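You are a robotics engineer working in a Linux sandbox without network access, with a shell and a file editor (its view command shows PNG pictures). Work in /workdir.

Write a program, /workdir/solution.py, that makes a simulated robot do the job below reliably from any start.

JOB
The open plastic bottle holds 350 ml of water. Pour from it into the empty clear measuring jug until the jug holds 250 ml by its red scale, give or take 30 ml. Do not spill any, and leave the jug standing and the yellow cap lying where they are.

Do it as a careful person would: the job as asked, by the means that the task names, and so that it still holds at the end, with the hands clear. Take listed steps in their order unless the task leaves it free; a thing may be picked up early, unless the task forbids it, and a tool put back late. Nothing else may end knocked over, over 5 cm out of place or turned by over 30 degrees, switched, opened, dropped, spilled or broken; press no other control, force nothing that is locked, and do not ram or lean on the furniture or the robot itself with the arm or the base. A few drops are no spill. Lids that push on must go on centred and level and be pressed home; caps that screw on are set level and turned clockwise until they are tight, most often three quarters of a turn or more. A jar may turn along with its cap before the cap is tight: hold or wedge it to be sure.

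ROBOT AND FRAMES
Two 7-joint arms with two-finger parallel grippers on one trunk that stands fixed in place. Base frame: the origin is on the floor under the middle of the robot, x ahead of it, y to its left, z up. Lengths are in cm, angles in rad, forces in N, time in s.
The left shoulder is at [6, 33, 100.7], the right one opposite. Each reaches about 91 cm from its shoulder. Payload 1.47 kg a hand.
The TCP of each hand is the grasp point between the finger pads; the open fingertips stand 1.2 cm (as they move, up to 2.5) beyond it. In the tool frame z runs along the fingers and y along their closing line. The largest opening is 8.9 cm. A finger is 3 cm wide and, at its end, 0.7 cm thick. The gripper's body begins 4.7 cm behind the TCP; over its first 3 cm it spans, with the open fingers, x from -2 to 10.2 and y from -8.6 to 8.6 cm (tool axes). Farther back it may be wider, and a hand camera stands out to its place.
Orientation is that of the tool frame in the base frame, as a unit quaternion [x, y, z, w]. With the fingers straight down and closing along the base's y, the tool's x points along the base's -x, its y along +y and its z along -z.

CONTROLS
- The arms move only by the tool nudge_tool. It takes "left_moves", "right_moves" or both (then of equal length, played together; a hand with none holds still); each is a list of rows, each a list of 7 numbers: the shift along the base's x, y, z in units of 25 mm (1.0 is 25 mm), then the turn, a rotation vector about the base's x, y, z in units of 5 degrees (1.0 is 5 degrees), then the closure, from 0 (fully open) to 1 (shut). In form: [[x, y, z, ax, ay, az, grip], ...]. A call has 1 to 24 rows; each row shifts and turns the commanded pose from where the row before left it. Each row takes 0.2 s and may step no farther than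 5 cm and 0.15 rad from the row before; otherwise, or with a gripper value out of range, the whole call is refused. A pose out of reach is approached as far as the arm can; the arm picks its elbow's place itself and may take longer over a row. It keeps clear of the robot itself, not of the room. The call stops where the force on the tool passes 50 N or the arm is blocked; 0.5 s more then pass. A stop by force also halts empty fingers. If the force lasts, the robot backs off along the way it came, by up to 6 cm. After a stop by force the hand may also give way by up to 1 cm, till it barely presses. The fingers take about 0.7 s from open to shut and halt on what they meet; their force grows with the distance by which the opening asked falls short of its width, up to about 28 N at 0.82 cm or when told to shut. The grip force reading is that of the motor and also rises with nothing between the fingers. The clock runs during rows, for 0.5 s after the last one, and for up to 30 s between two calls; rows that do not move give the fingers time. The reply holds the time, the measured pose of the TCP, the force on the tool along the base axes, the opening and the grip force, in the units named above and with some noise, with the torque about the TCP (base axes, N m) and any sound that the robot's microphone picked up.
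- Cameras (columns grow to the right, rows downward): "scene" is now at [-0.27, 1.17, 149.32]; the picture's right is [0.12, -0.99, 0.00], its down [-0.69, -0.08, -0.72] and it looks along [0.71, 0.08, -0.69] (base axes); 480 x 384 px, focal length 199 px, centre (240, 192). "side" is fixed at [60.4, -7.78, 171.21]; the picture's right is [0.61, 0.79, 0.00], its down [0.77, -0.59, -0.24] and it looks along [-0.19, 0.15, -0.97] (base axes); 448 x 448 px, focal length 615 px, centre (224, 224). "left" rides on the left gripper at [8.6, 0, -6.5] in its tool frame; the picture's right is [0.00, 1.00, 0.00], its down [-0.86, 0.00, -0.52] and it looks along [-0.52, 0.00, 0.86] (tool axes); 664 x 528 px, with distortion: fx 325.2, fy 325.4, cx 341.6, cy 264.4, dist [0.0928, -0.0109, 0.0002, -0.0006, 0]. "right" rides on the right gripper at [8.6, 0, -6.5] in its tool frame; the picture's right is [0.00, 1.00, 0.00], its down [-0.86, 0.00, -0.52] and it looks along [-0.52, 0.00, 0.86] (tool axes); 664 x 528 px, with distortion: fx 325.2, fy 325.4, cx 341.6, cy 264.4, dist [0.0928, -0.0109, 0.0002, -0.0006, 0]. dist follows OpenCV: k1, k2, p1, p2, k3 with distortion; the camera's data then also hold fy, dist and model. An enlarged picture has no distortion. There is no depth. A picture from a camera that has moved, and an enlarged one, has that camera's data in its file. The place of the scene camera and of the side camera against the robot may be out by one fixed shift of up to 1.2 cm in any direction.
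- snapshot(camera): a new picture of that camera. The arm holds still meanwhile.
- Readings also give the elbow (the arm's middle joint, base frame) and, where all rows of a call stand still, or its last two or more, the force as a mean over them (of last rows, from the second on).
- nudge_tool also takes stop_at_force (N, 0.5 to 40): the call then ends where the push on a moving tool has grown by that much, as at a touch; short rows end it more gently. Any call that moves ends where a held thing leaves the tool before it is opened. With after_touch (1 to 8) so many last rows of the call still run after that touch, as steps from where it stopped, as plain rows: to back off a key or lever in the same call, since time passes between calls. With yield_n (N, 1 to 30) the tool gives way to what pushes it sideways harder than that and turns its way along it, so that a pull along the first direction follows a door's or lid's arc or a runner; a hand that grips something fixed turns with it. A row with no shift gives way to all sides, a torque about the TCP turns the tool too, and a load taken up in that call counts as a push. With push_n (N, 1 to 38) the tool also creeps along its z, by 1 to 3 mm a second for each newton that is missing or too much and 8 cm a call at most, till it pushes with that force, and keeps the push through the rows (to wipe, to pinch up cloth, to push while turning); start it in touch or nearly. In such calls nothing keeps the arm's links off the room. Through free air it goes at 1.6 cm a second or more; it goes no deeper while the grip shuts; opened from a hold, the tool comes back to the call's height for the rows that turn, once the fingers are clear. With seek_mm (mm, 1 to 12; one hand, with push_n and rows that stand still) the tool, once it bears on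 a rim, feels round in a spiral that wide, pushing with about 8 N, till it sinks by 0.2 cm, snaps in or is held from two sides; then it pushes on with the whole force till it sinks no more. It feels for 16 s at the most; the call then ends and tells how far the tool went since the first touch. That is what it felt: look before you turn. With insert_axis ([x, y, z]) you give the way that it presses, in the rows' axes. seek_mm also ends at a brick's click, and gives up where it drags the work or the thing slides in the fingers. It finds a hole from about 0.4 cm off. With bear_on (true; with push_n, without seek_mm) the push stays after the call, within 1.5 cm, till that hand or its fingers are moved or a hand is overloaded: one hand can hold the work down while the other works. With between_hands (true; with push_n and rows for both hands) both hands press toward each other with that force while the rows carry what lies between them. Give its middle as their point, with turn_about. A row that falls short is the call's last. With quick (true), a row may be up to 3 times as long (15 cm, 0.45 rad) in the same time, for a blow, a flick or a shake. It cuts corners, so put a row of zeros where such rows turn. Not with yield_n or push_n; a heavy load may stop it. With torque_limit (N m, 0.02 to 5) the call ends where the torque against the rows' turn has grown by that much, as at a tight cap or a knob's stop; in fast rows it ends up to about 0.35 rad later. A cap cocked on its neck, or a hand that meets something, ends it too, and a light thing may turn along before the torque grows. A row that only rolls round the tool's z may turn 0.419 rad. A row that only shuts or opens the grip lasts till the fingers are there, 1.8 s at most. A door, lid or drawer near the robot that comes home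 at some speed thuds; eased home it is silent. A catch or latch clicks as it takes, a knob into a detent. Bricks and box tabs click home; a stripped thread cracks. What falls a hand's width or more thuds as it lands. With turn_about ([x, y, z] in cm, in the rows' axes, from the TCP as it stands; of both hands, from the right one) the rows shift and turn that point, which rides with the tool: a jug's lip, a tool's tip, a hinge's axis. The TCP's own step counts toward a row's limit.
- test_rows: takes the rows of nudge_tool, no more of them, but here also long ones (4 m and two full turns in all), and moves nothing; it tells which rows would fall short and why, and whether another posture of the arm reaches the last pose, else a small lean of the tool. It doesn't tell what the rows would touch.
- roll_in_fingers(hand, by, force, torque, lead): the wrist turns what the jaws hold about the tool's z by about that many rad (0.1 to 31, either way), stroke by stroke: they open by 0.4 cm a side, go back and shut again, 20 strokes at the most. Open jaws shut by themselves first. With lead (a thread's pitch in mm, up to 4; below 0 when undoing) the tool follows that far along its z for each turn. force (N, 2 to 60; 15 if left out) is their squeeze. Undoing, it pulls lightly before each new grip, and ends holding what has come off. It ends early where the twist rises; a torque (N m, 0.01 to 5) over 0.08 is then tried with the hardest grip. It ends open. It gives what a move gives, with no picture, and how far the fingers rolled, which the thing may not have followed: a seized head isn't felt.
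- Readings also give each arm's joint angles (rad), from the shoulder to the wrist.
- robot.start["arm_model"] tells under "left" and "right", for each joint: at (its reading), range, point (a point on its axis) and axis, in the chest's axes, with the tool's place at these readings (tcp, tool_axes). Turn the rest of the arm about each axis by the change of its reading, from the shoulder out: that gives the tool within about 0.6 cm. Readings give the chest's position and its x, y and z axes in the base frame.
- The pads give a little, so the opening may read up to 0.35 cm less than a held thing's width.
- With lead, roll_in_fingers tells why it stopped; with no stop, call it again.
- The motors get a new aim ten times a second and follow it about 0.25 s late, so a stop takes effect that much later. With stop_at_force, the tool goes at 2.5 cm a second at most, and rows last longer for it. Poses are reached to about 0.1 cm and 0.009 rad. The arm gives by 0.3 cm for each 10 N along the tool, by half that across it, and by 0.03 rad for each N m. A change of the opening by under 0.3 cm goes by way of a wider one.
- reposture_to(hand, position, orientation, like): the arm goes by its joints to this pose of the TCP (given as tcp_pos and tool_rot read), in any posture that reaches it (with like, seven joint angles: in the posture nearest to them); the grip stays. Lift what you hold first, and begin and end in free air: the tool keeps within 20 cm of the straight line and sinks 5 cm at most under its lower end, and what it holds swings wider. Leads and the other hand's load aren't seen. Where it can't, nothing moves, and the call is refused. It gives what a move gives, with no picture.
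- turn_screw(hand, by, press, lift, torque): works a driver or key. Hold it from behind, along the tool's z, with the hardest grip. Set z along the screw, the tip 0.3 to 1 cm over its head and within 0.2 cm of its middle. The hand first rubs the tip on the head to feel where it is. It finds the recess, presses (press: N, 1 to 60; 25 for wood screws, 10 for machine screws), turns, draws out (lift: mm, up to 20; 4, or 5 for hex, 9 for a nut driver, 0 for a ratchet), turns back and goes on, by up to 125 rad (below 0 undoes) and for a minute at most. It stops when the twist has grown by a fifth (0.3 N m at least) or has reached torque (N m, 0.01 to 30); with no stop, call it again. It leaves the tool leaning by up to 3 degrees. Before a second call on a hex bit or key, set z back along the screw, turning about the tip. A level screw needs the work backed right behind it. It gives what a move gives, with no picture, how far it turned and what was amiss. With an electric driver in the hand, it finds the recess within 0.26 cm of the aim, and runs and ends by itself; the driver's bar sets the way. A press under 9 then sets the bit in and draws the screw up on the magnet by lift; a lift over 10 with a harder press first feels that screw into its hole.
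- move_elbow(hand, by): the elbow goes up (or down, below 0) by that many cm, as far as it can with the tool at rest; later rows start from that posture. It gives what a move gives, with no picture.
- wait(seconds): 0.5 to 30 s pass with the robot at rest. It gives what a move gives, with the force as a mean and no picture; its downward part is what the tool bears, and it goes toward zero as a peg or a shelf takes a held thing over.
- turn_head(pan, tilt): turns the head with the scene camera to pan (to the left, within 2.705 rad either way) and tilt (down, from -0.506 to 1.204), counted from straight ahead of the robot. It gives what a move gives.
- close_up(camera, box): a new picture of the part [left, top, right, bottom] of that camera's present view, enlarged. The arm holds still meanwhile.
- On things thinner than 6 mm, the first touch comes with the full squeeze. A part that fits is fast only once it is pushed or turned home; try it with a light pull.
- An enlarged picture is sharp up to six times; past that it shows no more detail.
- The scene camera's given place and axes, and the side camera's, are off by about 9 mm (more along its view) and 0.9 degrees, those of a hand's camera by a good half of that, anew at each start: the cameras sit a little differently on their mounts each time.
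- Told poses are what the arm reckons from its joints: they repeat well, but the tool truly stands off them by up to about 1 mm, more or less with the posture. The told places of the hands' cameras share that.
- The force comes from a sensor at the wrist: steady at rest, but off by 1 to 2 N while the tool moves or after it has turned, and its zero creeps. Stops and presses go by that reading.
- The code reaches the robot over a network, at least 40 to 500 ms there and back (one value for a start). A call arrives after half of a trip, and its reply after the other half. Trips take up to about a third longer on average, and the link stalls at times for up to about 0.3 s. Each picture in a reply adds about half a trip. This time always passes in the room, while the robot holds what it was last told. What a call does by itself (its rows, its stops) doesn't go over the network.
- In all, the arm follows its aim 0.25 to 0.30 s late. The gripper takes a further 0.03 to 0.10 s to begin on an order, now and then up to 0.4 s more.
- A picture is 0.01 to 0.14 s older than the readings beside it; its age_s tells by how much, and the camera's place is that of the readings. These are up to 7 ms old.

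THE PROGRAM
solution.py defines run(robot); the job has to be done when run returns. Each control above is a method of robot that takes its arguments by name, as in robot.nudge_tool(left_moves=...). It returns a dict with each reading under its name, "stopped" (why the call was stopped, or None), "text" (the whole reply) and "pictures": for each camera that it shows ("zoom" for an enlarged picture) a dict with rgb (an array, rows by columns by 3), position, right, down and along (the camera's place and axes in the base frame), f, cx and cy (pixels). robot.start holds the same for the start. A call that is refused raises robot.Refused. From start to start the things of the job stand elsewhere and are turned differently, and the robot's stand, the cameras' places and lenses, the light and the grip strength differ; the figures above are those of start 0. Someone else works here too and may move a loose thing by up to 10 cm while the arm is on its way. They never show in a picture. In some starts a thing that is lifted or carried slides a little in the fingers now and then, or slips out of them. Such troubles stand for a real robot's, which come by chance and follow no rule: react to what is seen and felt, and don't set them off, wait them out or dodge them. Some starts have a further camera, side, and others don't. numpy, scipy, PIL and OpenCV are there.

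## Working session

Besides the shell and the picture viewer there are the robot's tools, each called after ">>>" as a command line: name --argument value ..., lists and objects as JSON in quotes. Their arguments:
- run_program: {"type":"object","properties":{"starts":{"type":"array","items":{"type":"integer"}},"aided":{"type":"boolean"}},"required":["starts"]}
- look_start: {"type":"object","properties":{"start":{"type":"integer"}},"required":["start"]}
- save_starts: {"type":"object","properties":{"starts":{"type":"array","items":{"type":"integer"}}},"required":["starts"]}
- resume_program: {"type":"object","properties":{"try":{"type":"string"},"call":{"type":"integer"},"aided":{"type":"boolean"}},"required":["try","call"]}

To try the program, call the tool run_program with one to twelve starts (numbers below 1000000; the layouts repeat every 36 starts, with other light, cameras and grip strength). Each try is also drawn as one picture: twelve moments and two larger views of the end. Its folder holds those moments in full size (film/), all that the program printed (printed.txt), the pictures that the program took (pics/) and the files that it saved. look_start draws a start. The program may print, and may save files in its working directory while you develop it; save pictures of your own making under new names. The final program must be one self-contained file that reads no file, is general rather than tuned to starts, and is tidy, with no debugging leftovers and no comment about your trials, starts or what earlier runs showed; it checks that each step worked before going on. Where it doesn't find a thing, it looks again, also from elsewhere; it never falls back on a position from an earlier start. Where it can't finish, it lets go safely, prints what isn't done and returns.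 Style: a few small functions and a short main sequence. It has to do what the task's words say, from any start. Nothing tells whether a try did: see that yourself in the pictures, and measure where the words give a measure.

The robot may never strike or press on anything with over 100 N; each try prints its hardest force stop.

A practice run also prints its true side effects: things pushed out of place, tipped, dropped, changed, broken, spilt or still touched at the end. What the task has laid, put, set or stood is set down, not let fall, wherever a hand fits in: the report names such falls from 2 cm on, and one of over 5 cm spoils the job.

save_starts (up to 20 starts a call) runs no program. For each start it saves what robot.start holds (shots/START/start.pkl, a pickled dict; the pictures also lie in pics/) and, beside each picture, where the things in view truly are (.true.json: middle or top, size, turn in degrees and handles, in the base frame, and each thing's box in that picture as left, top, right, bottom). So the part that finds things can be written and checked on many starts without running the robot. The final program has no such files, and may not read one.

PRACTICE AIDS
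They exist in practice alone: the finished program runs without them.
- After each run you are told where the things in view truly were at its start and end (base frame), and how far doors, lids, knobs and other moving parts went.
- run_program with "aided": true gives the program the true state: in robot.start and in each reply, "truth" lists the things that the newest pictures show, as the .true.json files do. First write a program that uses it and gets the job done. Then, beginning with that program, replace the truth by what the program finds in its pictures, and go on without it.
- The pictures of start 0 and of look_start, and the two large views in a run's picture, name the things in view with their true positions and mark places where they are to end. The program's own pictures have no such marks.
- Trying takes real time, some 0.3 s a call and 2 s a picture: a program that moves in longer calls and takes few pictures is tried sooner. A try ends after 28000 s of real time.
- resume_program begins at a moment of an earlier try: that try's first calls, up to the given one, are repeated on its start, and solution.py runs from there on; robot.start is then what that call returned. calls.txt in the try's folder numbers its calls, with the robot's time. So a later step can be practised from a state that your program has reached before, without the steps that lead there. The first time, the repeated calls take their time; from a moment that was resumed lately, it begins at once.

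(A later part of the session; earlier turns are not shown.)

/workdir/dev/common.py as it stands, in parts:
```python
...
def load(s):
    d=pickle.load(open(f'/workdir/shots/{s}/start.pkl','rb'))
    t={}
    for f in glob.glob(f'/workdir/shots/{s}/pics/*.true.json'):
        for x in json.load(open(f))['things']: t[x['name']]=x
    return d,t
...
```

```bash
cd /workdir/dev; cat p3_plan.py; cat p4_steps.py; cat dev_tail.py; cat show.py common.py tsee.py tplan.py
```

```text
# ---------------------------------------------------------------- planning

# Balls (x, y, z, radius) in the tool frame that cover the hand, and the bottle's lower half in it.
HAND_BALLS = np.array([[0, 4.5, 0, 1.8], [0, -4.5, 0, 1.8], [0, 6.3, -6, 2.5], [0, -6.3, -6, 2.5],
                       [0, 0, -10, 5.5], [0, 0, -16, 5], [0, 0, -23, 5.5], [8.5, 0, -8, 3]])
BOTTLE_BALLS = np.array([[-7, 0, 1.5, BOTTLE_RADIUS], [0, 0, 0, BOTTLE_RADIUS]])
HALF_WIDTH = 48.0   # the room beside the robot is not known to be free beyond this


def crowding(arm, postures, things, balls=HAND_BALLS):
    """Cost of how near the arm comes to the table, the room, its own base and things (foot, radius, height)."""
    idle_hand = arm.chain(arm.REST)[0][0] * [1, -1, 1] + [-4, 0, 6]
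    worst = 0.0
    for joints in postures:
        (tcp, axes), points, _ = arm.chain(joints)
        centres = np.vstack([tcp + balls[:, :3] @ axes.T, np.linspace(points[4], points[3], 5)])
        radii = np.r_[balls[:, 3], 5, 6, 6, 6, 8]
        gaps = [centres[:, 2] - TABLE_Z, HALF_WIDTH - abs(centres[:, 1]),
                np.linalg.norm(centres - idle_hand, axis=1) - 14]
        for foot, radius, height in [*things, (arm.shoulder - 25 * UP, 8, 30)]:
            gaps.append(np.maximum(apart(centres, foot) - radius, centres[:, 2] - foot[2] - height))
        stretch = max(0.0, 1.0 - joints[3])
        strain = 4 * max(0.0, 0.25 - abs(arm.limits - joints).min())
        worst = max(worst, max(0.0, 2 - np.min(gaps - radii)) + stretch + strain)
    return worst


def approach_poses(bottle, yaw):
    """From above and behind the bottle down to the grip, with the neck in view on the way."""
    stages = (11, 24, 0.4), (9, 7, GRIP_PITCH), (4.5, 3.4, GRIP_PITCH), (GRIP_SHORT, 0, GRIP_PITCH)
    return [(bottle + (GRIP_HEIGHT + above) * UP - back * heading(yaw), side_on(yaw, pitch))
            for back, above, pitch in stages]


def pour_pose(arm, jug, yaw, tilt):
    """Upright the bottle hangs low beside the jug; from DRY_TILT on its mouth is over the jug's middle."""
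    early = max(0.0, 1 - tilt / DRY_TILT)
    yaw += arm.side * 0.3 * early
    inward = heading(yaw - arm.side * np.pi / 2)
    distance = 1.5 + (BOTTLE_HEIGHT - GRIP_HEIGHT) + 7 * early - arm.slide * (1 - early)
    height = POUR_Z - early ** 2 * (POUR_Z - TABLE_Z - GRIP_HEIGHT - LIFT)
    return np.r_[(jug - distance * inward)[:2], height], turn(tilt * np.cross(UP, inward)) @ side_on(yaw)


def tilt_poses(arm, jug, yaw, first, last):
    return [pour_pose(arm, jug, yaw, tilt) for tilt in np.linspace(first, last, int(abs(last - first) / 0.25) + 2)]


def cheapest(options):
    return min(options, key=lambda option: option[0], default=None)


def plan_carry(arm, joints, begin, end, jug):
    """(cost, poses, last posture) of the best way past the jug: direct, round its near side or over it."""
    front = bearing(arm.shoulder - jug)
    first, last = (front + bearing(turn(-front * UP) @ (pose[0] - jug)) for pose in (begin, end))
    round_it = [(np.r_[(jug + 24 * heading(first + part * (last - first)))[:2], end[0][2]],
                 turn(part * difference(begin, end)[1]) @ begin[1]) for part in (0.3, 0.7)]
    over_it = [(position + (JUG_HEIGHT + 2) * UP, axes) for position, axes in (begin, end)]
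    options = []
    for detour, via in ((0.0, []), (0.3, round_it), (1.5, over_it)):
        if options and cheapest(options)[0] <= detour:
            break
        postures = arm.rehearse([begin, *via, end], joints)
        if postures:
            cost = crowding(arm, postures[1:], [(jug, JUG_REACH, JUG_HEIGHT)], np.vstack([HAND_BALLS, BOTTLE_BALLS]))
            options.append((detour + cost, [*via, end], postures[-1]))
    return cheapest(options)


def plan_pour(arm, joints, begin, jug):
    """(cost, yaw, carrying poses) of the best side to pour from, or None."""
    options = []
    for swerve in (0.0, 0.2, -0.2, 0.4, -0.4, 0.6):
        if options and cheapest(options)[0] <= 2 * abs(swerve):
            break
        yaw = bearing(jug - arm.shoulder) + arm.side * swerve
        poses = tilt_poses(arm, jug, yaw, 0.0, MAX_TILT)
        carry = plan_carry(arm, joints, begin, poses[0], jug)
        postures = carry and arm.rehearse(poses, carry[2])
        if postures:
            options.append((2 * abs(swerve) + carry[0] + crowding(arm, postures, []), yaw, carry[1]))
    return cheapest(options)


def plan_grips(arm, bottle, jug):
    """(cost, yaw, postures from the grip back up) of each side that the bottle can be taken from."""
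    options = []
    for swerve in np.arange(-1.5, 1.6, 0.25):
        yaw = bearing(bottle - arm.shoulder) + swerve
        poses = approach_poses(bottle, yaw)[::-1]
        plane = bearing(bottle - 25 * heading(yaw) - arm.shoulder)
        elbow_up = np.array([-arm.side * plane, 0.7, 0, 1.7, 0, -0.9, 0])
        first = arm.rehearse([(bottle - 25 * (heading(yaw) - heading(plane)) + GRIP_HEIGHT * UP, side_on(plane)),
                              poses[0]], elbow_up)
        postures = first and arm.rehearse(poses, first[-1])
        if postures:
            cost = 0.5 * abs(swerve) + crowding(arm, postures, [(jug, JUG_REACH, JUG_HEIGHT)])
            options.append((cost, yaw, postures))
    return sorted(options, key=lambda option: option[0])


def plan_job(arms, bottle, jug):
    """The arm, grip yaw and first posture that suit both the bottle and the jug best."""
    options = []
    for arm in arms:
        for cost, yaw, postures in plan_grips(arm, bottle, jug)[:3]:
            if options and cheapest(options)[0] <= cost:
                break
            position, axes = approach_poses(bottle, yaw)[-1]
            pour = plan_pour(arm, postures[0], (position + LIFT * UP, axes), jug)
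            if pour:
                options.append((cost + pour[0], arm, yaw, postures[-1]))
    if not options:
        raise Trouble("neither hand reaches both the bottle and the jug")
    return cheapest(options)


# ---------------------------------------------------------------- the steps

class Table:
    """Where the bottle and the jug stand, and the cameras that watch them."""

    def __init__(self, robot, arms):
        for pan, swing in ((-0.05, 0.0), (0.2, 1.0), (-0.3, -1.0)):
            for arm in arms:
                arm.take_posture(arm.REST + swing * np.array([0.1, 0.3, 0, -0.3, 0, 0.15, 0]))
            robot.turn_head(pan=pan, tilt=0.8)
            self.cameras = head, left, right = [Camera(robot, name) for name in ("scene", "left", "right")]
            pictures = [head.zoom(68 * heading(pan) + 80 * UP, 45), left.view, right.view]
            self.bottle, self.jug = (self.locate(shape, search(pictures, shape)) for shape in (RING, JUG))
            if self.bottle is not None and self.jug is not None:
                return
        raise Trouble("the standing bottle and jug were not both found")

    def locate(self, shape, guess):
        """The place that two or more cameras confirm, the nearer ones counting for more; else None."""
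        sightings = [(camera, camera.find(shape, guess, 5)) for camera in self.cameras]
        sightings = [(camera, foot) for camera, foot in sightings if foot is not None]
        if len(sightings) < 2:
            return None
        weights = [pixels_per_cm(camera.view, foot) for camera, foot in sightings]
        place = np.average([foot for _, foot in sightings], axis=0, weights=weights)
        for camera, foot in sightings:
            camera.register(foot + shape.height * UP, place + shape.height * UP)
        return place

    def jug_moved(self):
        """Look for the jug again, and tell whether it is seen elsewhere."""
        for camera in self.cameras:
            foot = camera.find(JUG, self.jug, 12)
            if foot is not None:
                moved, self.jug = apart(foot, self.jug) > 2.0, foot
                return moved
        return False


def take_bottle(arm, table, yaw):
    """Close in on the bottle, looking before each move, then grip and lift it."""
    for stage, span, within, leeway in ((1, 6, "table", 3.0), (2, 1.4, "space", 1.5), (3, 1.4, "view", 0.9)):
        if stage < 3 and table.jug_moved():
            raise Trouble("the jug has been moved")
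        foot = fit(hand_picture(arm), RING, table.bottle, span, within)
        if foot is None or apart(foot, table.bottle) > leeway:
            raise Trouble("the bottle is not where it was")
        table.bottle = np.r_[foot[:2], TABLE_Z]
        arm.move(approach_poses(table.bottle, yaw)[stage])
    arm.grip(1.0)
    if not arm.holds_bottle():
        raise Trouble("the fingers missed the bottle")
    arm.move((arm.pose()[0] + LIFT * UP, side_on(yaw)), stride=1.0)


def check_hold(arm, slide_limit):
    arm.call("wait", seconds=0.5)
    measure_slide(arm)
    if not arm.holds_bottle() or arm.slide > slide_limit:
        raise Trouble("the bottle has slipped in the fingers")


def carry_to_jug(arm, table, slide_limit):
    """Bring the bottle beside the jug; returns the yaw to pour with."""
    plan = None
    for _ in range(4):
        check_hold(arm, slide_limit)
        if not table.jug_moved() and plan:
            return plan[1]
        plan = plan_pour(arm, arm.read("joint angles"), arm.pose(), table.jug)
        if not plan:
            raise Trouble("the jug is out of this hand's reach")
        arm.move(*plan[2])
    raise Trouble("the jug does not stay in its place")


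def watch(arm, table, least):
    """Place the jug by the held bottle's ring, seen in the same picture, and read the ml in it."""
    base, axes = arm.bottle_frame()
    ring = base + RING_HEIGHT * axes[:, 2]
    for camera in table.cameras:
        picture = camera.zoom(table.jug + 12 * UP, 15)
        offset = fit(in_frame(camera.aimed(picture), base, axes), RING, np.zeros(3), 4, "view")
        if offset is None:
            continue
        camera.register(ring + axes @ offset, ring)
        foot = fit(camera.aimed(picture), JUG, table.jug, 5)
        if foot is not None:
            table.jug, ml = foot, read_level(camera.aimed(picture), foot)
            if ml >= least:
                return ml
    raise Trouble("the jug and its water are not seen under the bottle's mouth")


def fill(arm, table, yaw, ml):
    """From DRY_TILT, tip the bottle in ever smaller steps till the water is at the mark or the jug shifts."""
    jug, tilt = table.jug, DRY_TILT
    try:
        while ml < TARGET_ML - 9 and tilt < MAX_TILT and apart(jug, table.jug) < 2.0:
            jug = table.jug
            tilt = max(tilt + np.radians(np.clip((TARGET_ML - ml) / 75, 0.3, 2.0)), min(tilt + 0.15, BRINK_TILT))
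            arm.move(pour_pose(arm, jug, yaw, tilt), swing=0.03)
            arm.call("wait", seconds=1.5)
            ml = watch(arm, table, ml - 30 if ml > 100 else 0)
    finally:
        arm.move(pour_pose(arm, jug, yaw, DRY_TILT))


def pour(arm, table, yaw):
    """Roll the bottle over the jug, fill till the calm water is at the mark, and right it; returns the ml."""
    jug = table.jug
    try:
        arm.move(*tilt_poses(arm, jug, yaw, 0.0, DRY_TILT))
        for _ in range(4):
            check_hold(arm, 4.0)
            ml = watch(arm, table, 0)
            if ml > TARGET_ML - 16:
                return ml
            arm.move(pour_pose(arm, table.jug, yaw, DRY_TILT))
            fill(arm, table, yaw, ml)
        raise Trouble("the water does not reach the mark")
    finally:
        arm.move(*tilt_poses(arm, jug, yaw, np.arccos(arm.bottle_frame()[1][2, 2]), 0.0)[1:])


def put_back(arm, table, yaw):
    """Stand the bottle where it was taken from, or as near to there as the jug now lets it."""
    table.jug_moved()
    measure_slide(arm)
    away = table.bottle - table.jug
    table.bottle = table.jug + unit(away) * max(np.linalg.norm(away), JUG_REACH + BOTTLE_RADIUS + 1)
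    position, axes = approach_poses(table.bottle, yaw)[-1]
    begin = np.r_[arm.pose()[0][:2], position[2] + LIFT + arm.slide], arm.pose()[1]
    if apart(begin[0], position) > 1.0:
        plan = plan_carry(arm, arm.read("joint angles"), begin, (np.r_[position[:2], begin[0][2]], axes), table.jug)
        if not plan:
            raise Trouble("there is no way back for the bottle")
        arm.move(begin, *plan[1])
    if not arm.nudge([(position - 1.0 * UP, axes)], 0.3, 0.06, stop_at_force=4):
        raise Trouble("the bottle did not meet the table")


def withdraw(arm, table, yaw):
    """Open the hand and take it back up the way it came."""
    arm.grip(0.0)
    way_out = [pose for pose in approach_poses(table.bottle, yaw)[::-1] if pose[0][2] > arm.pose()[0][2] + 1]
    if way_out:
        arm.move(*way_out)


def attempt(robot, arms, slide_limit):
    table = Table(robot, arms)
    _, arm, yaw, posture = plan_job(arms, table.bottle, table.jug)
    table.cameras = [camera for camera in table.cameras if camera.name != arm.name]
    arm.take_posture(posture)
    try:
        take_bottle(arm, table, yaw)
        return pour(arm, table, carry_to_jug(arm, table, slide_limit))
    finally:
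        if arm.holds_bottle():
            put_back(arm, table, yaw)
        withdraw(arm, table, yaw)


def run(robot):
    arms = [Arm(robot, "right"), Arm(robot, "left")]
    for arm in arms:
        hand_picture(arm, robot.start["pictures"][arm.name])
    for slide_limit in (1.5, 1.5, 1.5, 3.2, 3.2, 3.2):
        try:
            print(f"Done: the jug holds {attempt(robot, arms, slide_limit):.0f} ml.")
            return
        except (Trouble, robot.Refused) as trouble:
            print(f"Trouble: {trouble}.")
    print("Not done")


# ================= development logging
import pickle, time, traceback
np.set_printoptions(precision=2, suppress=True, linewidth=200)
_run = run
_lines = []
def _say(*a, loud=False):
    _lines.append(' '.join(map(str, a)))
    if loud: print(*a)
class _Spy:
    def __init__(s, robot):
        s._r = robot; s.start = robot.start; s.Refused = robot.Refused; s.log = [('start', {}, robot.start)]; s.now = robot.start; s.T = {}
    def __getattr__(s, name):
        def f(**k):
            o = getattr(s._r, name)(**k); s.log.append((name, k, o)); n = len(s.log) - 1
            if 'left_tcp_pos' in o or 'right_tcp_pos' in o: s.now = {**s.now, **o}
            if o.get('stopped'): _say('   STOP', n, name, o['stopped'][:150], loud='as much as' not in o['stopped'])
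            for key in o:
                if 'times; it' not in key and not key.startswith(('taken', 'left', 'right', 'chest', 'head', 'time', 'text', 'pict', 'truth', 'stopped')): _say('   KEY', n, key, o[key], loud=True)
            for t in o.get('truth') or []:
                c = np.array(t['centre']) if 'centre' in t else None
                held = [h for h in ('left', 'right') if s.now[h + '_grip_width'] < 8]
                if t['name'] == 'water bottle' and held:
                    h = held[0]; R = Rotation.from_quat(s.now[h + '_tool_rot']).as_matrix() @ side_on(0.).T
                    d = (c - s.now[h + '_tcp_pos']) @ R - [0, 0, 1.13]; s.T.pop('water bottle', 0)
                    if np.abs(d - s.T.get('inhand', 99)).max() > .3: _say('   INHAND', n, d, loud=True); s.T['inhand'] = d
                elif c is not None:
                    if t['name'] in s.T and apart(c, s.T[t['name']]) > .3: _say('   MOVED', n, t['name'], c - s.T[t['name']], loud=True)
                    s.T[t['name']] = c
                    if t['name'] == 'measuring jug': s.T['J'] = np.r_[c[:2], 75] - 1.45 * heading(np.radians(t['yaw']))
            return o
        return f
def run(robot):
    spy = _Spy(robot); G = globals()
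    def wrap(owner, name, show):
        g = owner[name]
        def f(*a, **k):
            r = g(*a, **k); m = show(r, *a, **k)
            if m: _say('%3d %5.1f' % (len(spy.log) - 1, spy.now['time']), name, *m, loud=name == 'plan_job')
            return r
        owner[name] = f
    fits = []; mls = []
    def sfit(r, pic, shape, foot, span, within='table'):
        n = 'JUG' if shape is JUG else 'RING' if shape is RING else 'FING'
        d = fit.foot - spy.T['J'] if n == 'JUG' and 'J' in spy.T else fit.foot
        if any(f.name == 'watch' for f in traceback.extract_stack()) and r is not None: fits.append('%s %s %.2f' % (n[0], d, fit.score)); return
        return n, within, span, d, '%.2f' % fit.score, 'MISS' * (r is None)
    def slevel(r, pic, jug):
        spy.levels.append((len(spy.log) - 1, {k: v for k, v in pic.items() if k != 'rgb'}, jug)); fits.append('ml %.0f %s' % (r, np.array(read_level.info))); mls.append(round(r))
    def swatch(r, arm, table, *a):
        spy.table = table
        m = ['tilt %.1f' % np.degrees(np.arccos((arm.pose()[1] @ side_on(0.).T)[2, 2])), 'g %.0f' % (-102 * spy.now.get(arm.name + '_mean force', [0] * 3)[2])] + fits[:]; fits.clear(); return m
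    spy.levels = []
    wrap(G, 'fit', sfit); wrap(G, 'read_level', slevel); wrap(G, 'watch', swatch)
    wrap(G, 'measure_slide', lambda r, arm: (np.array(measure_slide.info), arm.slide, arm.read('grip_width'), arm.read('grip_force'), arm.read('wrist_force')))
    wrap(G, 'plan_job', lambda r, arms, b, j: (r[1].name, 'cost %.2f yaw %.2f' % (r[0], r[2]), b[:2], j[:2]))
    try:
        _run(spy)
        print('levels', *mls[-9:])
        if 'table' in spy.__dict__:
            for c in spy.table.cameras:
                pic = c.aimed(c.zoom(spy.table.jug + 7 * UP, 11)); fit(pic, JUG, spy.table.jug, 4); print('FINAL', c.name, round(read_level(pic, fit.foot)), end=' ')
    finally:
        pickle.dump({'log': spy.log, 'levels': spy.levels}, open('log.pkl', 'wb')); open('log.txt', 'w').write('\n'.join(_lines) + '\n')
from common import *
import sys
ims=[]
for a in sys.argv[2:]:
    r,ii=a.split(':');L=pickle.load(open(glob.glob(f'../runs/{r.replace("s","_start")}/log.pkl')[0],'rb'))['log']
    for i in ii.split(','):
        im=list(L[int(i)][2]['pictures'].values())[0]['rgb'].copy();cv2.putText(im,f'{r}:{i}',(5,20),0,.7,(255,0,0),2);ims.append(im)
c=int(sys.argv[1]);sheet(ims,c,'../pics/a.png',w=min(664,1800//c))
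import pickle, json, glob, numpy as np, cv2
def load(s):
    d=pickle.load(open(f'/workdir/shots/{s}/start.pkl','rb'))
    t={}
    for f in glob.glob(f'/workdir/shots/{s}/pics/*.true.json'):
        for x in json.load(open(f))['things']: t[x['name']]=x
    return d,t
def sheet(ims,cols,path,w=None):
    if w: ims=[cv2.resize(i,(w,int(i.shape[0]*w/i.shape[1])),interpolation=cv2.INTER_AREA if w<i.shape[1] else cv2.INTER_CUBIC) for i in ims]
    H=max(i.shape[0] for i in ims);W=max(i.shape[1] for i in ims)
    rows=(len(ims)+cols-1)//cols
    o=np.zeros((rows*H,cols*W,3),np.uint8)
    for k,i in enumerate(ims):
        if i.ndim==2: i=np.dstack([i]*3)
        o[k//cols*H:k//cols*H+i.shape[0],k%cols*W:k%cols*W+i.shape[1]]=i
    cv2.imwrite(path,o[:,:,::-1])
from common import *
import time,sys
exec(open('p1_head.py').read()+open('p2_see.py').read())
np.set_printoptions(precision=1,suppress=True,linewidth=200,floatmode='fixed',sign=' ')
if __name__=='__main__':
 for f in sorted(glob.glob('../runs/00[67]_*/D.pkl')):
    D=pickle.load(open(f,'rb'));B,J=D['BJ'];out=[f.split('start')[1][:-6]]
    for sh,T in((RING,B),(JUG,J)):
        t0=time.time();p=search([D[k] for k in('wide','left','right')],sh);t1=time.time()-t0
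        out+=['|','%.1f'%apart(p,T),'%.2f/%.2f'%(search.total[apart(search.feet,T)<4].max(),search.total[apart(search.feet,T)>8].max())]
    for c in('scene','left','right'):
        p,s=fit(D['jug_'+c],JUG,J,5);out+=[(p-J)[:2],'%.2f'%s]
    out+=['|']
    for pic,B2,_,_ in D['near']:
        p,s=fit(pic,RING,B2,2,2);out+=[p-B2,'%.2f'%s]
    print(*out,flush=True)
 print(t1)
from common import *
import time,sys,types
exec(open('p1_head.py').read()+open('p3_plan.py').read())
np.set_printoptions(precision=2,suppress=True,linewidth=200)
def places(t):
    j=t['measuring jug'];a=np.radians(j['yaw'])
    return np.r_[t['water bottle']['centre'][:2],75],np.r_[j['centre'][:2],75]-1.45*heading(a)
if __name__=='__main__':
  for s in range(36):
    d,t=load(s);r=types.SimpleNamespace(start=d);arms=[Arm(r,'right'),Arm(r,'left')]
    if s==0:
        for a in arms: (p,R),P,_=a.chain(a.REST);print(p,R[:,2],R[:,1],P[3],P[4],p+R@[8.6,0,-6.5],R@[-.516,0,.857])
    B,J=places(t);t0=time.time()
    try: c,a,yaw,q=plan_job(arms,B,J)
    except Trouble as e: print(s,e,B,J,[len(plan_grips(a,B,J)) for a in arms]);continue
    t1=time.time()-t0
    P=approach_poses(B,yaw);qs=a.rehearse(P,q)
    if qs is None: print(s,"fwd fail");continue
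    p,R=P[-1];po=plan_pour(a,qs[-1],(p+LIFT*UP,R),J)
    qq=a.rehearse([(p+LIFT*UP,R)]+po[2]+tilt_poses(a,J,po[1],0,MAX_TILT),qs[-1])
    print(s,a.name,'c%.2f'%c,'g%.2f'%(yaw-bearing(B-a.shoulder)),'p%.1f'%(a.side*(po[1]-bearing(J-a.shoulder))),len(po[2]),qs[-1],qq[-1],'%.1fs'%t1)
```

```bash
cd /workdir/runs; cat 009_start10/printed.txt | head -80; cat 009_start10/log.txt | cut -c1-220 | head -150
```

```text
   KEY 4 taken 
   KEY 5 taken 
   KEY 6 taken 
 13  10.1 plan_job right cost 1.02 yaw 0.35 [64.7   6.73] [ 79.37 -19.8 ]
   KEY 17 taken 
   KEY 20 taken 
   KEY 22 taken 
   INHAND 24 [ 0.33 -0.25 -0.01]
   KEY 27 taken 
   INHAND 29 [ 0.12 -0.16 -0.51]
   KEY 32 taken 
   KEY 36 taken 
   INHAND 44 [-0.04 -0.19 -1.22]
   KEY 46 taken 
Trouble: the jug and its water are not seen under the bottle's mouth.
   KEY 55 taken 
   KEY 56 taken 
   KEY 57 taken 
 64  86.8 plan_job right cost 1.03 yaw 0.34 [65.32  6.9 ] [ 79.24 -19.73]
   KEY 68 taken 
   KEY 71 taken 
   KEY 73 taken 
   INHAND 75 [ 0.42 -0.28  0.13]
   INHAND 76 [ 0.32 -0.31 -0.36]
   KEY 78 taken 
   KEY 83 taken 
   KEY 87 taken 
   KEY 97 taken 
   INHAND 98 [ 0.24 -0.16 -0.76]
Trouble: the jug and its water are not seen under the bottle's mouth.
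   KEY 106 taken 
   KEY 107 taken 
   KEY 108 taken 
115 161.4 plan_job right cost 1.03 yaw 0.34 [65.86  6.94] [ 79.21 -19.72]
   KEY 119 taken 
   KEY 122 taken 
   KEY 124 taken 
   INHAND 126 [ 0.06 -0.2   0.09]
   INHAND 127 [ 0.64 -0.24 -2.83]
   KEY 129 taken 
   KEY 131 taken 
Trouble: the bottle has slipped in the fingers.
   KEY 138 taken 
   KEY 139 taken 
   KEY 140 taken 
147 199.5 plan_job right cost 1.03 yaw 0.33 [66.55  7.06] [ 79.21 -19.73]
   KEY 151 taken 
   KEY 154 taken 
   KEY 156 taken 
   INHAND 158 [ 0.43 -0.29 -0.04]
   KEY 161 taken 
   KEY 166 taken 
   INHAND 168 [ 0.15 -0.15 -0.89]
   KEY 170 taken 
   KEY 180 taken 
Trouble: the jug and its water are not seen under the bottle's mouth.
   KEY 189 taken 
   KEY 190 taken 
   KEY 191 taken 
198 275.2 plan_job right cost 1.03 yaw 0.33 [67.11  7.09] [ 79.24 -19.76]
   KEY 202 taken 
   KEY 205 taken 
   KEY 207 taken 
   INHAND 209 [ 0.08 -0.18 -0.  ]
   INHAND 210 [ 0.65 -0.28 -2.78]
   KEY 212 taken 
   KEY 217 taken 
   KEY 221 taken 
   INHAND 224 [ 0.51 -0.18 -3.13]
   KEY 226 taken 
   INHAND 227 [ 0.48 -0.17 -3.79]
   INHAND 228 [ 0.39 -0.26 -4.29]
Trouble: the jug and its water are not seen under the bottle's mouth.
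   KEY 235 taken 
   KEY 236 taken 
   KEY 237 taken 
244 344.1 plan_job right cost 1.04 yaw 0.33 [68.36  7.61] [ 79.24 -19.7 ]
   KEY 248 taken 
   KEY 251 taken 
   KEY 253 taken 
  0   0.0 fit FING space 1.2 [ 0.09 -0.32 -0.57] 0.77 
  0   0.0 fit FING space 1.2 [ 0.61 -0.19 -0.11] 0.57 MISS
   KEY 4 taken 
   KEY 5 taken 
   KEY 6 taken 
  8  10.1 fit RING table 5 [65.17  6.6  75.  ] 0.75 
  9  10.1 fit RING table 5 [64.14  6.46 75.  ] 0.78 
 10  10.1 fit RING table 5 [65.09  7.06 75.  ] 0.72 
 11  10.1 fit JUG table 5 [0.09 0.12 0.  ] 0.64 
 12  10.1 fit JUG table 5 [ 1.01 -0.22  0.  ] 0.47 
 13  10.1 fit JUG table 5 [ 0.23 -0.38  0.  ] 0.62 
 13  10.1 plan_job right cost 1.02 yaw 0.35 [64.7   6.73] [ 79.37 -19.8 ]
 15  20.9 fit JUG table 12 [ 0.48 -0.18  0.  ] 0.31 MISS
 16  20.9 fit JUG table 12 [ 0.06 -0.16  0.  ] 0.48 
   KEY 17 taken 
 17  20.9 fit RING table 6 [64.47  6.82 75.  ] 0.57 
 19  24.6 fit JUG table 12 [ 0.73 -0.19  0.  ] 0.65 
   KEY 20 taken 
 20  24.6 fit RING space 1.4 [64.74  6.99 74.83] 0.67 
   KEY 22 taken 
 22  26.9 fit RING view 1.4 [64.68  6.94 74.92] 0.74 
   INHAND 24 [ 0.33 -0.25 -0.01]
   KEY 27 taken 
 27  33.7 measure_slide [3. 0.] 0.0 6.01 27.2 [ 1.8 -0.5 -5.5]
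 28  33.7 fit JUG table 12 [ 0.46 -0.22  0.  ] 0.52 
   INHAND 29 [ 0.12 -0.16 -0.51]
   KEY 32 taken 
 32  43.2 measure_slide [0.85 0.04] 0.0 5.88 24.4 [ 1.5 -0.5 -6. ]
 33  43.2 fit JUG table 12 [ 0.49 -0.31  0.  ] 0.69 
   KEY 36 taken 
 36  50.3 measure_slide [0.95 0.03] 0.0 5.92 24.5 [ 0.9 -0.1 -6.7]
 37  50.3 watch tilt 62.1 g 693 R [-0.03 -0.48 -0.91] 0.65 J [0.64 0.9  0.  ] 0.49 ml 0 [2.   0.2  1.   0.14 5.28]
 41  56.2 fit JUG table 5 [0.73 1.33 0.  ] 0.36 MISS
 42  56.2 fit JUG table 5 [1.07 0.54 0.  ] 0.37 MISS
   INHAND 44 [-0.04 -0.19 -1.22]
 45  63.1 fit JUG table 12 [0.54 0.93 0.  ] 0.68 
   KEY 46 taken 
 46  63.1 measure_slide [1.55 0.44] 1.55 5.88 24.3 [ 1.7 -0.4 -6.2]
   STOP 49 nudge_tool stopped in row 19 (right hand): the force on the tool changed by as much as was asked; the commanded pose now lies on the row's line, as far along as 
   KEY 55 taken 
   KEY 56 taken 
   KEY 57 taken 
 59  86.8 fit RING table 5 [65.76  6.77 75.  ] 0.75 
 60  86.8 fit RING table 5 [64.76  6.6  75.  ] 0.77 
 61  86.8 fit RING table 5 [65.73  7.26 75.  ] 0.71 
 62  86.8 fit JUG table 5 [0.15 0.15 0.  ] 0.64 
 63  86.8 fit JUG table 5 [ 0.62 -0.07  0.  ] 0.46 
 64  86.8 fit JUG table 5 [ 0.29 -0.38  0.  ] 0.64 
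 64  86.8 plan_job right cost 1.03 yaw 0.34 [65.32  6.9 ] [ 79.24 -19.73]
 66  96.9 fit JUG table 12 [ 0.38 -0.2   0.  ] 0.28 MISS
 67  96.9 fit JUG table 12 [ 0.97 -0.62  0.  ] 0.52 
   KEY 68 taken 
 68  96.9 fit RING table 6 [65.03  6.93 75.  ] 0.57 
 70 100.7 fit JUG table 12 [ 0.38 -0.19  0.  ] 0.66 
   KEY 71 taken 
 71 100.7 fit RING space 1.4 [65.16  7.08 74.92] 0.68 
   KEY 73 taken 
 73 102.8 fit RING view 1.4 [65.11  7.03 74.94] 0.73 
   INHAND 75 [ 0.42 -0.28  0.13]
   INHAND 76 [ 0.32 -0.31 -0.36]
   KEY 78 taken 
 78 109.1 measure_slide [0. 0.] 0.0 5.88 27.6 [ 0.1  0.1 -3.7]
 79 109.1 fit JUG table 12 [ 0.41 -0.19  0.  ] 0.51 
   KEY 83 taken 
 83 118.7 measure_slide [1.1 0. ] 0.0 5.88 28.1 [-0.3  0.2 -4.3]
 84 118.7 fit JUG table 12 [ 0.4  -0.19  0.  ] 0.68 
   KEY 87 taken 
 87 125.6 measure_slide [5.35 0.  ] 0.0 5.88 27.9 [-1.3  0.6 -5.1]
 88 125.6 watch tilt 62.1 g 519 R [ 0.04 -0.07 -0.06] 0.61 R [ 0.01 -0.36 -1.21] 0.78 R [ 0.07 -0.49 -0.72] 0.63 J [0.34 0.74 0.  ] 0.47 ml 0 [2.   0.14 1.   0.09 4.74]
 92 131.6 fit JUG table 5 [0.25 0.78 0.  ] 0.36 MISS
 93 131.6 fit JUG table 5 [0.69 0.49 0.  ] 0.39 MISS
 96 138.6 fit JUG table 12 [0.27 0.77 0.  ] 0.69 
   KEY 97 taken 
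 97 138.6 measure_slide [1.2 0. ] 0.0 5.88 27.6 [-0.2  0.4 -4.5]
   INHAND 98 [ 0.24 -0.16 -0.76]
   STOP 100 nudge_tool stopped in row 15 (right hand): the force on the tool changed by as much as was asked; the commanded pose now lies on the row's line, as far along as 
   KEY 106 taken 
   KEY 107 taken 
   KEY 108 taken 
110 161.4 fit RING table 5 [66.31  6.8  75.  ] 0.75 
111 161.4 fit RING table 5 [65.31  6.63 75.  ] 0.77 
112 161.4 fit RING table 5 [66.25  7.31 75.  ] 0.71 
113 161.4 fit JUG table 5 [0.12 0.15 0.  ] 0.65 
114 161.4 fit JUG table 5 [ 0.58 -0.03  0.  ] 0.46 
115 161.4 fit JUG table 5 [ 0.26 -0.38  0.  ] 0.63 
115 161.4 plan_job right cost 1.03 yaw 0.34 [65.86  6.94] [ 79.21 -19.72]
117 172.1 fit JUG table 12 [-6.1   7.41  0.  ] 0.18 MISS
118 172.1 fit JUG table 12 [ 0.8  -0.47  0.  ] 0.48 
   KEY 119 taken 
119 172.1 fit RING table 6 [65.6   6.97 75.  ] 0.56 
121 176.0 fit JUG table 12 [ 0.42 -0.13  0.  ] 0.64 
   KEY 122 taken 
122 176.0 fit RING space 1.4 [66.17  7.32 74.64] 0.59 
   KEY 124 taken 
124 178.3 fit RING view 1.4 [66.01  7.2  74.8 ] 0.67 
   INHAND 126 [ 0.06 -0.2   0.09]
   INHAND 127 [ 0.64 -0.24 -2.83]
   KEY 129 taken 
129 185.7 measure_slide [2.6  0.47] 2.6 5.88 27.9 [ 0.1 -0.4 -3.7]
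130 185.7 fit JUG table 12 [ 0.39 -0.16  0.  ] 0.49 
   KEY 131 taken 
131 185.7 measure_slide [2.6  0.46] 2.6 5.88 27.9 [ 0.1 -0.4 -3.7]
   STOP 132 nudge_tool stopped in row 8 (right hand): the force on the tool changed by as much as was asked; the commanded pose now lies on the row's line, as far along as t
   KEY 138 taken 
   KEY 139 taken 
   KEY 140 taken 
142 199.5 fit RING table 5 [67.    6.94 75.  ] 0.75 
143 199.5 fit RING table 5 [65.97  6.77 75.  ] 0.78 
144 199.5 fit RING table 5 [66.97  7.4  75.  ] 0.71 
145 199.5 fit JUG table 5 [0.12 0.09 0.  ] 0.64 
146 199.5 fit JUG table 5 [ 0.59 -0.04  0.  ] 0.46 
147 199.5 fit JUG table 5 [ 0.26 -0.38  0.  ] 0.65 
147 199.5 plan_job right cost 1.03 yaw 0.33 [66.55  7.06] [ 79.21 -19.73]
149 210.2 fit JUG table 12 [-11.78  10.16   0.  ] 0.19 MISS
150 210.2 fit JUG table 12 [ 0.63 -0.4   0.  ] 0.52 
   KEY 151 taken 
151 210.2 fit RING table 6 [66.29  7.12 75.  ] 0.57 
153 214.0 fit JUG table 12 [ 0.44 -0.15  0.  ] 0.62 
   KEY 154 taken 
154 214.0 fit RING space 1.4 [66.33  7.2  74.95] 0.67 
   KEY 156 taken 
156 216.1 fit RING view 1.4 [66.29  7.19 74.96] 0.73 
   INHAND 158 [ 0.43 -0.29 -0.04]
   KEY 161 taken 
161 223.0 measure_slide [3.25 0.  ] 0.0 5.88 26.7 [ 0.   0.3 -3.6]
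162 223.0 fit JUG table 12 [ 0.41 -0.18  0.  ] 0.49 
   KEY 166 taken 
166 232.8 measure_slide [0.9 0. ] 0.0 5.88 27.6 [-0.6  0.4 -4.1]
167 232.8 fit JUG table 12 [ 0.31 -0.27  0.  ] 0.68 
   INHAND 168 [ 0.15 -0.15 -0.89]
   KEY 170 taken 
170 239.7 measure_slide [1.1  0.03] 0.0 5.88 27.0 [-1.2  0.4 -5.1]
171 239.7 watch tilt 62.1 g 522 R [-0.   -0.01 -0.03] 0.60 R [ 0.14 -0.43 -0.72] 0.77 R [-0.12 -0.45 -1.01] 0.65 J [0.68 1.   0.  ] 0.51 ml 0 [2.   0.2  1.01 0.14 5.22]
175 245.7 fit JUG table 5 [0.56 1.43 0.  ] 0.39 MISS
176 245.7 fit JUG table 5 [0.93 0.79 0.  ] 0.38 MISS
179 252.5 fit JUG table 12 [0.46 1.06 0.  ] 0.68 
   KEY 180 taken 
180 252.5 measure_slide [1.   0.04] 0.0 5.88 27.0 [-0.4  0.2 -4.5]
   STOP 183 nudge_tool stopped in row 14 (right hand): the force on the tool changed by as much as was asked; the commanded pose now lies on the row's line, as far along as 
   KEY 189 taken 
   KEY 190 taken 
   KEY 191 taken 
193 275.2 fit RING table 5 [67.56  6.94 75.  ] 0.75 
194 275.2 fit RING table 5 [66.53  6.8  75.  ] 0.77 
195 275.2 fit RING table 5 [67.53  7.43 75.  ] 0.70 
196 275.2 fit JUG table 5 [0.15 0.15 0.  ] 0.65 
197 275.2 fit JUG table 5 [ 0.62 -0.1   0.  ] 0.45 
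198 275.2 fit JUG table 5 [ 0.29 -0.41  0.  ] 0.63 
198 275.2 plan_job right cost 1.03 yaw 0.33 [67.11  7.09] [ 79.24 -19.76]
200 286.0 fit JUG table 12 [-12.05   8.86   0.  ] 0.31 MISS
```

```bash
cd /workdir/runs; cat 009_start11/printed.txt | head -80; tail -30 009_start11/log.txt | cut -c1-220; tail -50 009_start11/calls.txt | cut -c1-200
```

```text
   KEY 4 taken 
   KEY 5 taken 
   KEY 6 taken 
 13   4.7 plan_job right cost 1.30 yaw 0.28 [88.89 -8.85] [84.26 13.03]
   KEY 16 taken 
   KEY 19 taken 
   KEY 21 taken 
   INHAND 23 [ 0.14 -0.1  -0.12]
   KEY 26 taken 
   KEY 30 taken 
   KEY 34 taken 
   KEY 84 taken 
   KEY 88 taken 
Trouble: there is no way back for the bottle.
Trouble: it found no way there; nothing moved.
Trouble: it found no way there; nothing moved.
Trouble: it found no way there; nothing moved.
Trouble: it found no way there; nothing moved.
Trouble: it found no way there; nothing moved.
Not done
levels 171 194 217 224 231 231 236 260 260
FINAL scene 257 FINAL left 257  27  25.9 fit JUG table 12 [-0.06 -0.33  0.  ] 0.66 
   KEY 30 taken 
 30  29.7 measure_slide [2.05 0.  ] 0.0 6.08 26.6 [ 0.1  0.3 -3.3]
 31  29.7 fit JUG table 12 [-0.09 -0.3   0.  ] 0.66 
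   KEY 34 taken 
 34  36.1 measure_slide [1. 0.] 0.0 6.08 27.5 [ 0.   0.6 -3.3]
 35  36.1 watch tilt 61.8 g 341 R [-0.6  -0.1  -0.78] 0.60 J [0.82 0.74 0.  ] 0.59 ml 0 [2.   0.14 1.19 0.29 3.21]
 39  41.4 watch tilt 70.4 g 357 R [ 0.07 -0.06  0.03] 0.60 J [0.45 0.74 0.  ] 0.53 ml 0 [3.   0.35 1.16 0.31 3.18]
 42  45.5 watch tilt 77.8 g 346 R [-0.   -0.03 -0.06] 0.61 J [0.6  0.74 0.  ] 0.54 ml 0 [2.   0.17 1.18 0.28 3.21]
 45  49.1 watch tilt 80.3 g 342 R [ 0.03 -0.02  0.02] 0.63 J [0.42 0.74 0.  ] 0.53 ml 0 [2.   0.29 1.17 0.28 3.18]
 48  52.7 watch tilt 82.0 g 322 R [0. 0. 0.] 0.64 J [0.54 0.86 0.  ] 0.53 ml 0 [3.   0.14 1.35 0.33 3.21]
 51  56.3 watch tilt 84.3 g 324 R [ 0.03 -0.02  0.02] 0.64 J [0.36 0.74 0.  ] 0.55 ml 0 [2.   0.29 1.35 0.37 1.17]
 54  59.8 watch tilt 85.6 g 271 R [ 0.03 -0.02  0.02] 0.65 J [0.3  0.56 0.  ] 0.52 ml 86 [1.   0.32 1.31 1.15 1.44]
 57  63.4 watch tilt 88.3 g 232 R [0. 0. 0.] 0.64 J [0.23 0.68 0.  ] 0.53 ml 141 [2.   0.35 1.33 1.02 2.16]
 60  66.7 watch tilt 89.4 g 178 R [-0.02  0.02  0.01] 0.65 J [0.37 0.68 0.  ] 0.51 ml 171 [2.   0.26 1.31 1.1  2.55]
 63  70.0 watch tilt 90.6 g 164 R [ 0.02 -0.02 -0.01] 0.65 J [0.3  0.62 0.  ] 0.56 ml 194 [2.   0.32 1.32 1.   2.85]
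 66  73.3 watch tilt 91.2 g 142 R [0. 0. 0.] 0.67 J [0.29 0.71 0.  ] 0.55 ml 217 [2.   0.29 1.29 1.15 3.15]
 69  76.5 watch tilt 91.9 g 123 R [0. 0. 0.] 0.66 J [1.05 0.77 0.  ] 0.54 ml 224 [ 2.   -0.43  1.33  1.    3.24]
 72  79.8 watch tilt 91.9 g 126 R [0. 0. 0.] 0.67 J [0.79 0.71 0.  ] 0.55 ml 231 [ 2.   -0.19  1.34  1.08  3.33]
 75  83.2 watch tilt 92.5 g 114 R [ 0.01 -0.02 -0.04] 0.66 J [0.35 0.68 0.  ] 0.53 ml 231 [2.   0.23 1.33 0.92 3.33]
 78  86.5 watch tilt 92.4 g 109 R [0.   0.02 0.06] 0.66 J [0.35 0.62 0.  ] 0.59 ml 236 [2.   0.26 1.35 0.78 3.39]
 81  89.8 watch tilt 93.1 g 100 R [ 0.01 -0.02 -0.04] 0.67 J [0.38 0.59 0.  ] 0.51 ml 260 [1.   0.17 1.31 0.84 3.69]
   KEY 84 taken 
 84  93.8 measure_slide [3.4 0. ] 0.0 6.08 27.0 [-0.1  0.6 -1.1]
 85  93.8 watch tilt 61.9 g 117 R [-0.19  0.13 -0.1 ] 0.60 J [0.77 0.77 0.  ] 0.55 ml 260 [2.   0.14 1.35 1.17 3.69]
 87  95.8 fit JUG table 12 [0.52 0.74 0.  ] 0.62 
   KEY 88 taken 
 88  95.8 measure_slide [3.4 0. ] 0.0 6.08 26.8 [-0.1  0.8 -1.1]
 89  95.8 fit JUG table 4 [0.76 0.68 0.  ] 0.52 
 90  95.8 fit JUG table 4 [-0.02 -0.36  0.  ] 0.45 
41 45.5 s wait
42 45.6 s close_up
43 47.0 s nudge_tool
44 49.1 s wait
45 49.2 s close_up
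46 50.5 s nudge_tool
47 52.7 s wait
48 52.8 s close_up
49 54.2 s nudge_tool
50 56.3 s wait
51 56.5 s close_up
52 57.7 s nudge_tool
53 59.8 s wait
54 59.9 s close_up
55 61.3 s nudge_tool
56 63.4 s wait
57 63.5 s close_up
58 64.6 s nudge_tool
59 66.7 s wait
60 66.8 s close_up
61 67.9 s nudge_tool
62 70.0 s wait
63 70.1 s close_up
64 71.2 s nudge_tool
65 73.3 s wait
66 73.4 s close_up
67 74.4 s nudge_tool
68 76.5 s wait
69 76.7 s close_up
70 77.7 s nudge_tool
71 79.8 s wait
72 79.9 s close_up
73 81.1 s nudge_tool
74 83.2 s wait
75 83.3 s close_up
76 84.3 s nudge_tool
77 86.5 s wait
78 86.6 s close_up
79 87.6 s nudge_tool
80 89.8 s wait
81 89.9 s close_up
82 92.7 s nudge_tool
83 93.8 s wait
84 94.0 s snapshot
85 94.2 s close_up
86 95.8 s nudge_tool
87 95.9 s close_up
88 96.2 s snapshot
89 97.0 s close_up
90 97.3 s close_up
```

```bash
cd /workdir/dev; python - <<'E'
from common import *
L=pickle.load(open('../runs/009_start11/log.pkl','rb'))['log']
for i in (28,29,32,33,82,86,88):
    print(i,L[i][0],{k:(len(v) if isinstance(v,list) else v) for k,v in L[i][1].items()})
    print(L[i][2]['text'][:900])
E
python show.py 3 009s10:37,40,41,42,88,92
```

```text
28 nudge_tool {'right_moves': 5}
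time: 28.5
left_tcp_pos: [34.09, 24.15, 122.86]
left_tool_rot: [-0.004, 0.975, 0.003, 0.221]
left_wrist_force: [-0.2, -0.2, 0.2]
left_wrist_torque: [0.03, -0.02, 0.01]
left_grip_width: 8.88
left_grip_force: 0.0
left_joint angles: [0.243, -0.826, 0.098, 2.089, -0.073, 1.454, -2.815]
left_elbow: [-11.58, 36.79, 124.4]
right_tcp_pos: [84.69, -7.21, 88.94]
right_tool_rot: [0.777, 0.013, 0.629, -0.009]
right_wrist_force: [-0.4, 0.2, -3.7]
right_wrist_torque: [0.02, 0.03, -0.02]
right_grip_width: 6.08
right_grip_force: 27.3
right_joint angles: [0.604, 1.272, -0.227, 1.052, 0.86, -0.583, -0.428]
right_elbow: [31.02, -17.21, 104.41]
right joints allow a turn about the tool's z of: [5.411, -6.283]
chest position: [0.01, 0.01, 100.67]
chest axes: [[1.0, 0.0, -0.0001], [0.0, 1.0, 0.0], [0.0001, 0.0, 1.0]]
head pan, tilt: [-0.052, 0.799]
29 wait {'seconds': 0.5}
time: 29.7
left_tcp_pos: [34.11, 24.12, 122.86]
left_tool_rot: [-0.004, 0.975, 0.003, 0.221]
left_wrist_force: [0.1, -0.3, 0.2]
left_mean force: [-0.05, -0.18, 0.23]
left_wrist_torque: [0.04, 0.03, 0.01]
left_grip_width: 8.88
left_grip_force: 0.0
left_joint angles: [0.243, -0.826, 0.099, 2.089, -0.073, 1.454, -2.815]
left_elbow: [-11.58, 36.79, 124.4]
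right_tcp_pos: [84.8, -7.23, 88.91]
right_tool_rot: [0.776, 0.014, 0.63, -0.009]
right_wrist_force: [0.1, 0.3, -3.3]
right_mean force: [0.13, 0.34, -3.41]
right_wrist_torque: [0.02, 0.08, -0.03]
right_grip_width: 6.08
right_grip_force: 26.6
right_joint angles: [0.604, 1.278, -0.23, 1.042, 0.866, -0.578, -0.431]
right_elbow: [31.01, -17.2, 104.29]
chest position: [0.01, 0.01, 100.67]
chest axes: [[1.0, 0.0, -0.0001], [0.0, 1.0, 0.0], [0.0001, 0.0, 1.0]]
head pan, tilt: [-0.052, 0.799]
32 nudge_tool {'right_moves': 21}
time: 35.0
left_tcp_pos: [34.11, 24.12, 122.86]
left_tool_rot: [-0.004, 0.975, 0.003, 0.222]
left_wrist_force: [-0.1, 0.1, -0.1]
left_wrist_torque: [-0.02, -0.04, -0.02]
left_grip_width: 8.88
left_grip_force: 0.1
left_joint angles: [0.243, -0.826, 0.098, 2.089, -0.073, 1.454, -2.815]
left_elbow: [-11.58, 36.79, 124.4]
right_tcp_pos: [88.38, 0.56, 94.04]
right_tool_rot: [0.604, 0.428, 0.599, 0.306]
right_wrist_force: [0.5, 0.6, -3.4]
right_wrist_torque: [0.08, 0.1, -0.04]
right_grip_width: 6.08
right_grip_force: 27.2
right_joint angles: [0.724, 1.7, -1.431, 0.635, 0.951, -0.108, -0.513]
right_elbow: [31.13, -17.71, 96.17]
right joints allow a turn about the tool's z of: [3.665, -4.363]
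chest position: [0.01, 0.01, 100.67]
chest axes: [[1.0, 0.0, -0.0001], [0.0, 1.0, 0.0], [0.0001, 0.0, 1.0]]
head pan, tilt: [-0.052, 0.799]
33 wait {'seconds': 0.5}
time: 36.1
left_tcp_pos: [34.1, 24.12, 122.86]
left_tool_rot: [-0.004, 0.975, 0.003, 0.221]
left_wrist_force: [-0.2, 0.2, 0.1]
left_mean force: [-0.08, 0.13, -0.03]
left_wrist_torque: [-0.02, -0.01, -0.02]
left_grip_width: 8.88
left_grip_force: 0.0
left_joint angles: [0.243, -0.826, 0.098, 2.089, -0.073, 1.454, -2.815]
left_elbow: [-11.58, 36.79, 124.4]
right_tcp_pos: [88.4, 0.53, 94.04]
right_tool_rot: [0.604, 0.427, 0.599, 0.305]
right_wrist_force: [0.0, 0.6, -3.3]
right_mean force: [0.05, 0.55, -3.34]
right_wrist_torque: [0.09, 0.11, -0.07]
right_grip_width: 6.08
right_grip_force: 27.5
right_joint angles: [0.724, 1.7, -1.429, 0.634, 0.951, -0.11, -0.515]
right_elbow: [31.13, -17.71, 96.17]
chest position: [0.01, 0.01, 100.67]
chest axes: [[1.0, 0.0, -0.0001], [0.0, 1.0, 0.0], [0.0001, 0.0, 1.0]]
head pan, tilt: [-0.052, 0.799]
82 nudge_tool {'right_moves': 10}
time: 92.7
left_tcp_pos: [34.1, 24.12, 122.86]
left_tool_rot: [-0.004, 0.975, 0.003, 0.222]
left_wrist_force: [-0.1, -0.4, 0.0]
left_wrist_torque: [0.05, -0.02, 0.02]
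left_grip_width: 8.88
left_grip_force: 0.0
left_joint angles: [0.244, -0.826, 0.098, 2.089, -0.073, 1.454, -2.815]
left_elbow: [-11.58, 36.79, 124.4]
right_tcp_pos: [88.97, 1.32, 94.0]
right_tool_rot: [0.604, 0.429, 0.599, 0.304]
right_wrist_force: [-0.1, 0.8, -1.4]
right_wrist_torque: [0.05, 0.03, -0.1]
right_grip_width: 6.08
right_grip_force: 26.6
right_joint angles: [0.403, 1.677, -1.915, 0.127, 0.616, 0.14, 0.234]
right_elbow: [34.89, -26.0, 99.42]
right joints allow a turn about the tool's z of: [2.967, -3.491]
chest position: [0.0, 0.01, 100.67]
chest axes: [[1.0, 0.0, 0.0], [0.0, 1.0, 0.0], [0.0, 0.0, 1.0]]
head pan, tilt: [-0.052, 0.799]
86 nudge_tool {'right_moves': 20}
time: 95.8
left_tcp_pos: [34.09, 24.12, 122.86]
left_tool_rot: [-0.004, 0.975, 0.003, 0.222]
left_wrist_force: [0.0, 0.1, -0.1]
left_wrist_torque: [-0.01, -0.01, -0.01]
left_grip_width: 8.88
left_grip_force: 0.0
left_joint angles: [0.244, -0.826, 0.098, 2.089, -0.073, 1.454, -2.815]
left_elbow: [-11.58, 36.79, 124.4]
right_tcp_pos: [88.47, -0.39, 93.83]
right_tool_rot: [0.647, 0.378, 0.608, 0.261]
right_wrist_force: [-0.1, 0.8, -1.1]
right_wrist_torque: [0.04, 0.06, -0.08]
right_grip_width: 6.08
right_grip_force: 26.8
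right_joint angles: [0.293, 1.62, -2.047, -0.065, 0.681, 0.232, 0.454]
right_elbow: [35.5, -29.0, 101.7]
right hand out of reach, approached as far as the arm can: row 4 (row 4: joint 4 at its end (1 is at the shoulder); short by 0.8 cm and 0.052 rad)
right joints allow a turn about the tool's z of: [2.618, -3.491]
chest position: [0.0, 0.01, 100.67]
chest axes: [[1.0, 0.0,
88 snapshot {'camera': 'right'}
takenTraceback (most recent call last):
  File "/workdir/dev/show.py", line 7, in <module>
    im=list(L[int(i)][2]['pictures'].values())[0]['rgb'].copy();cv2.putText(im,f'{r}:{i}',(5,20),0,.7,(255,0,0),2);ims.append(im)
       ~~~~~~~~~~~~~~~~~~~~~~~~~~~~~~~~~~~~~~~^^^
IndexError: list index out of range
```

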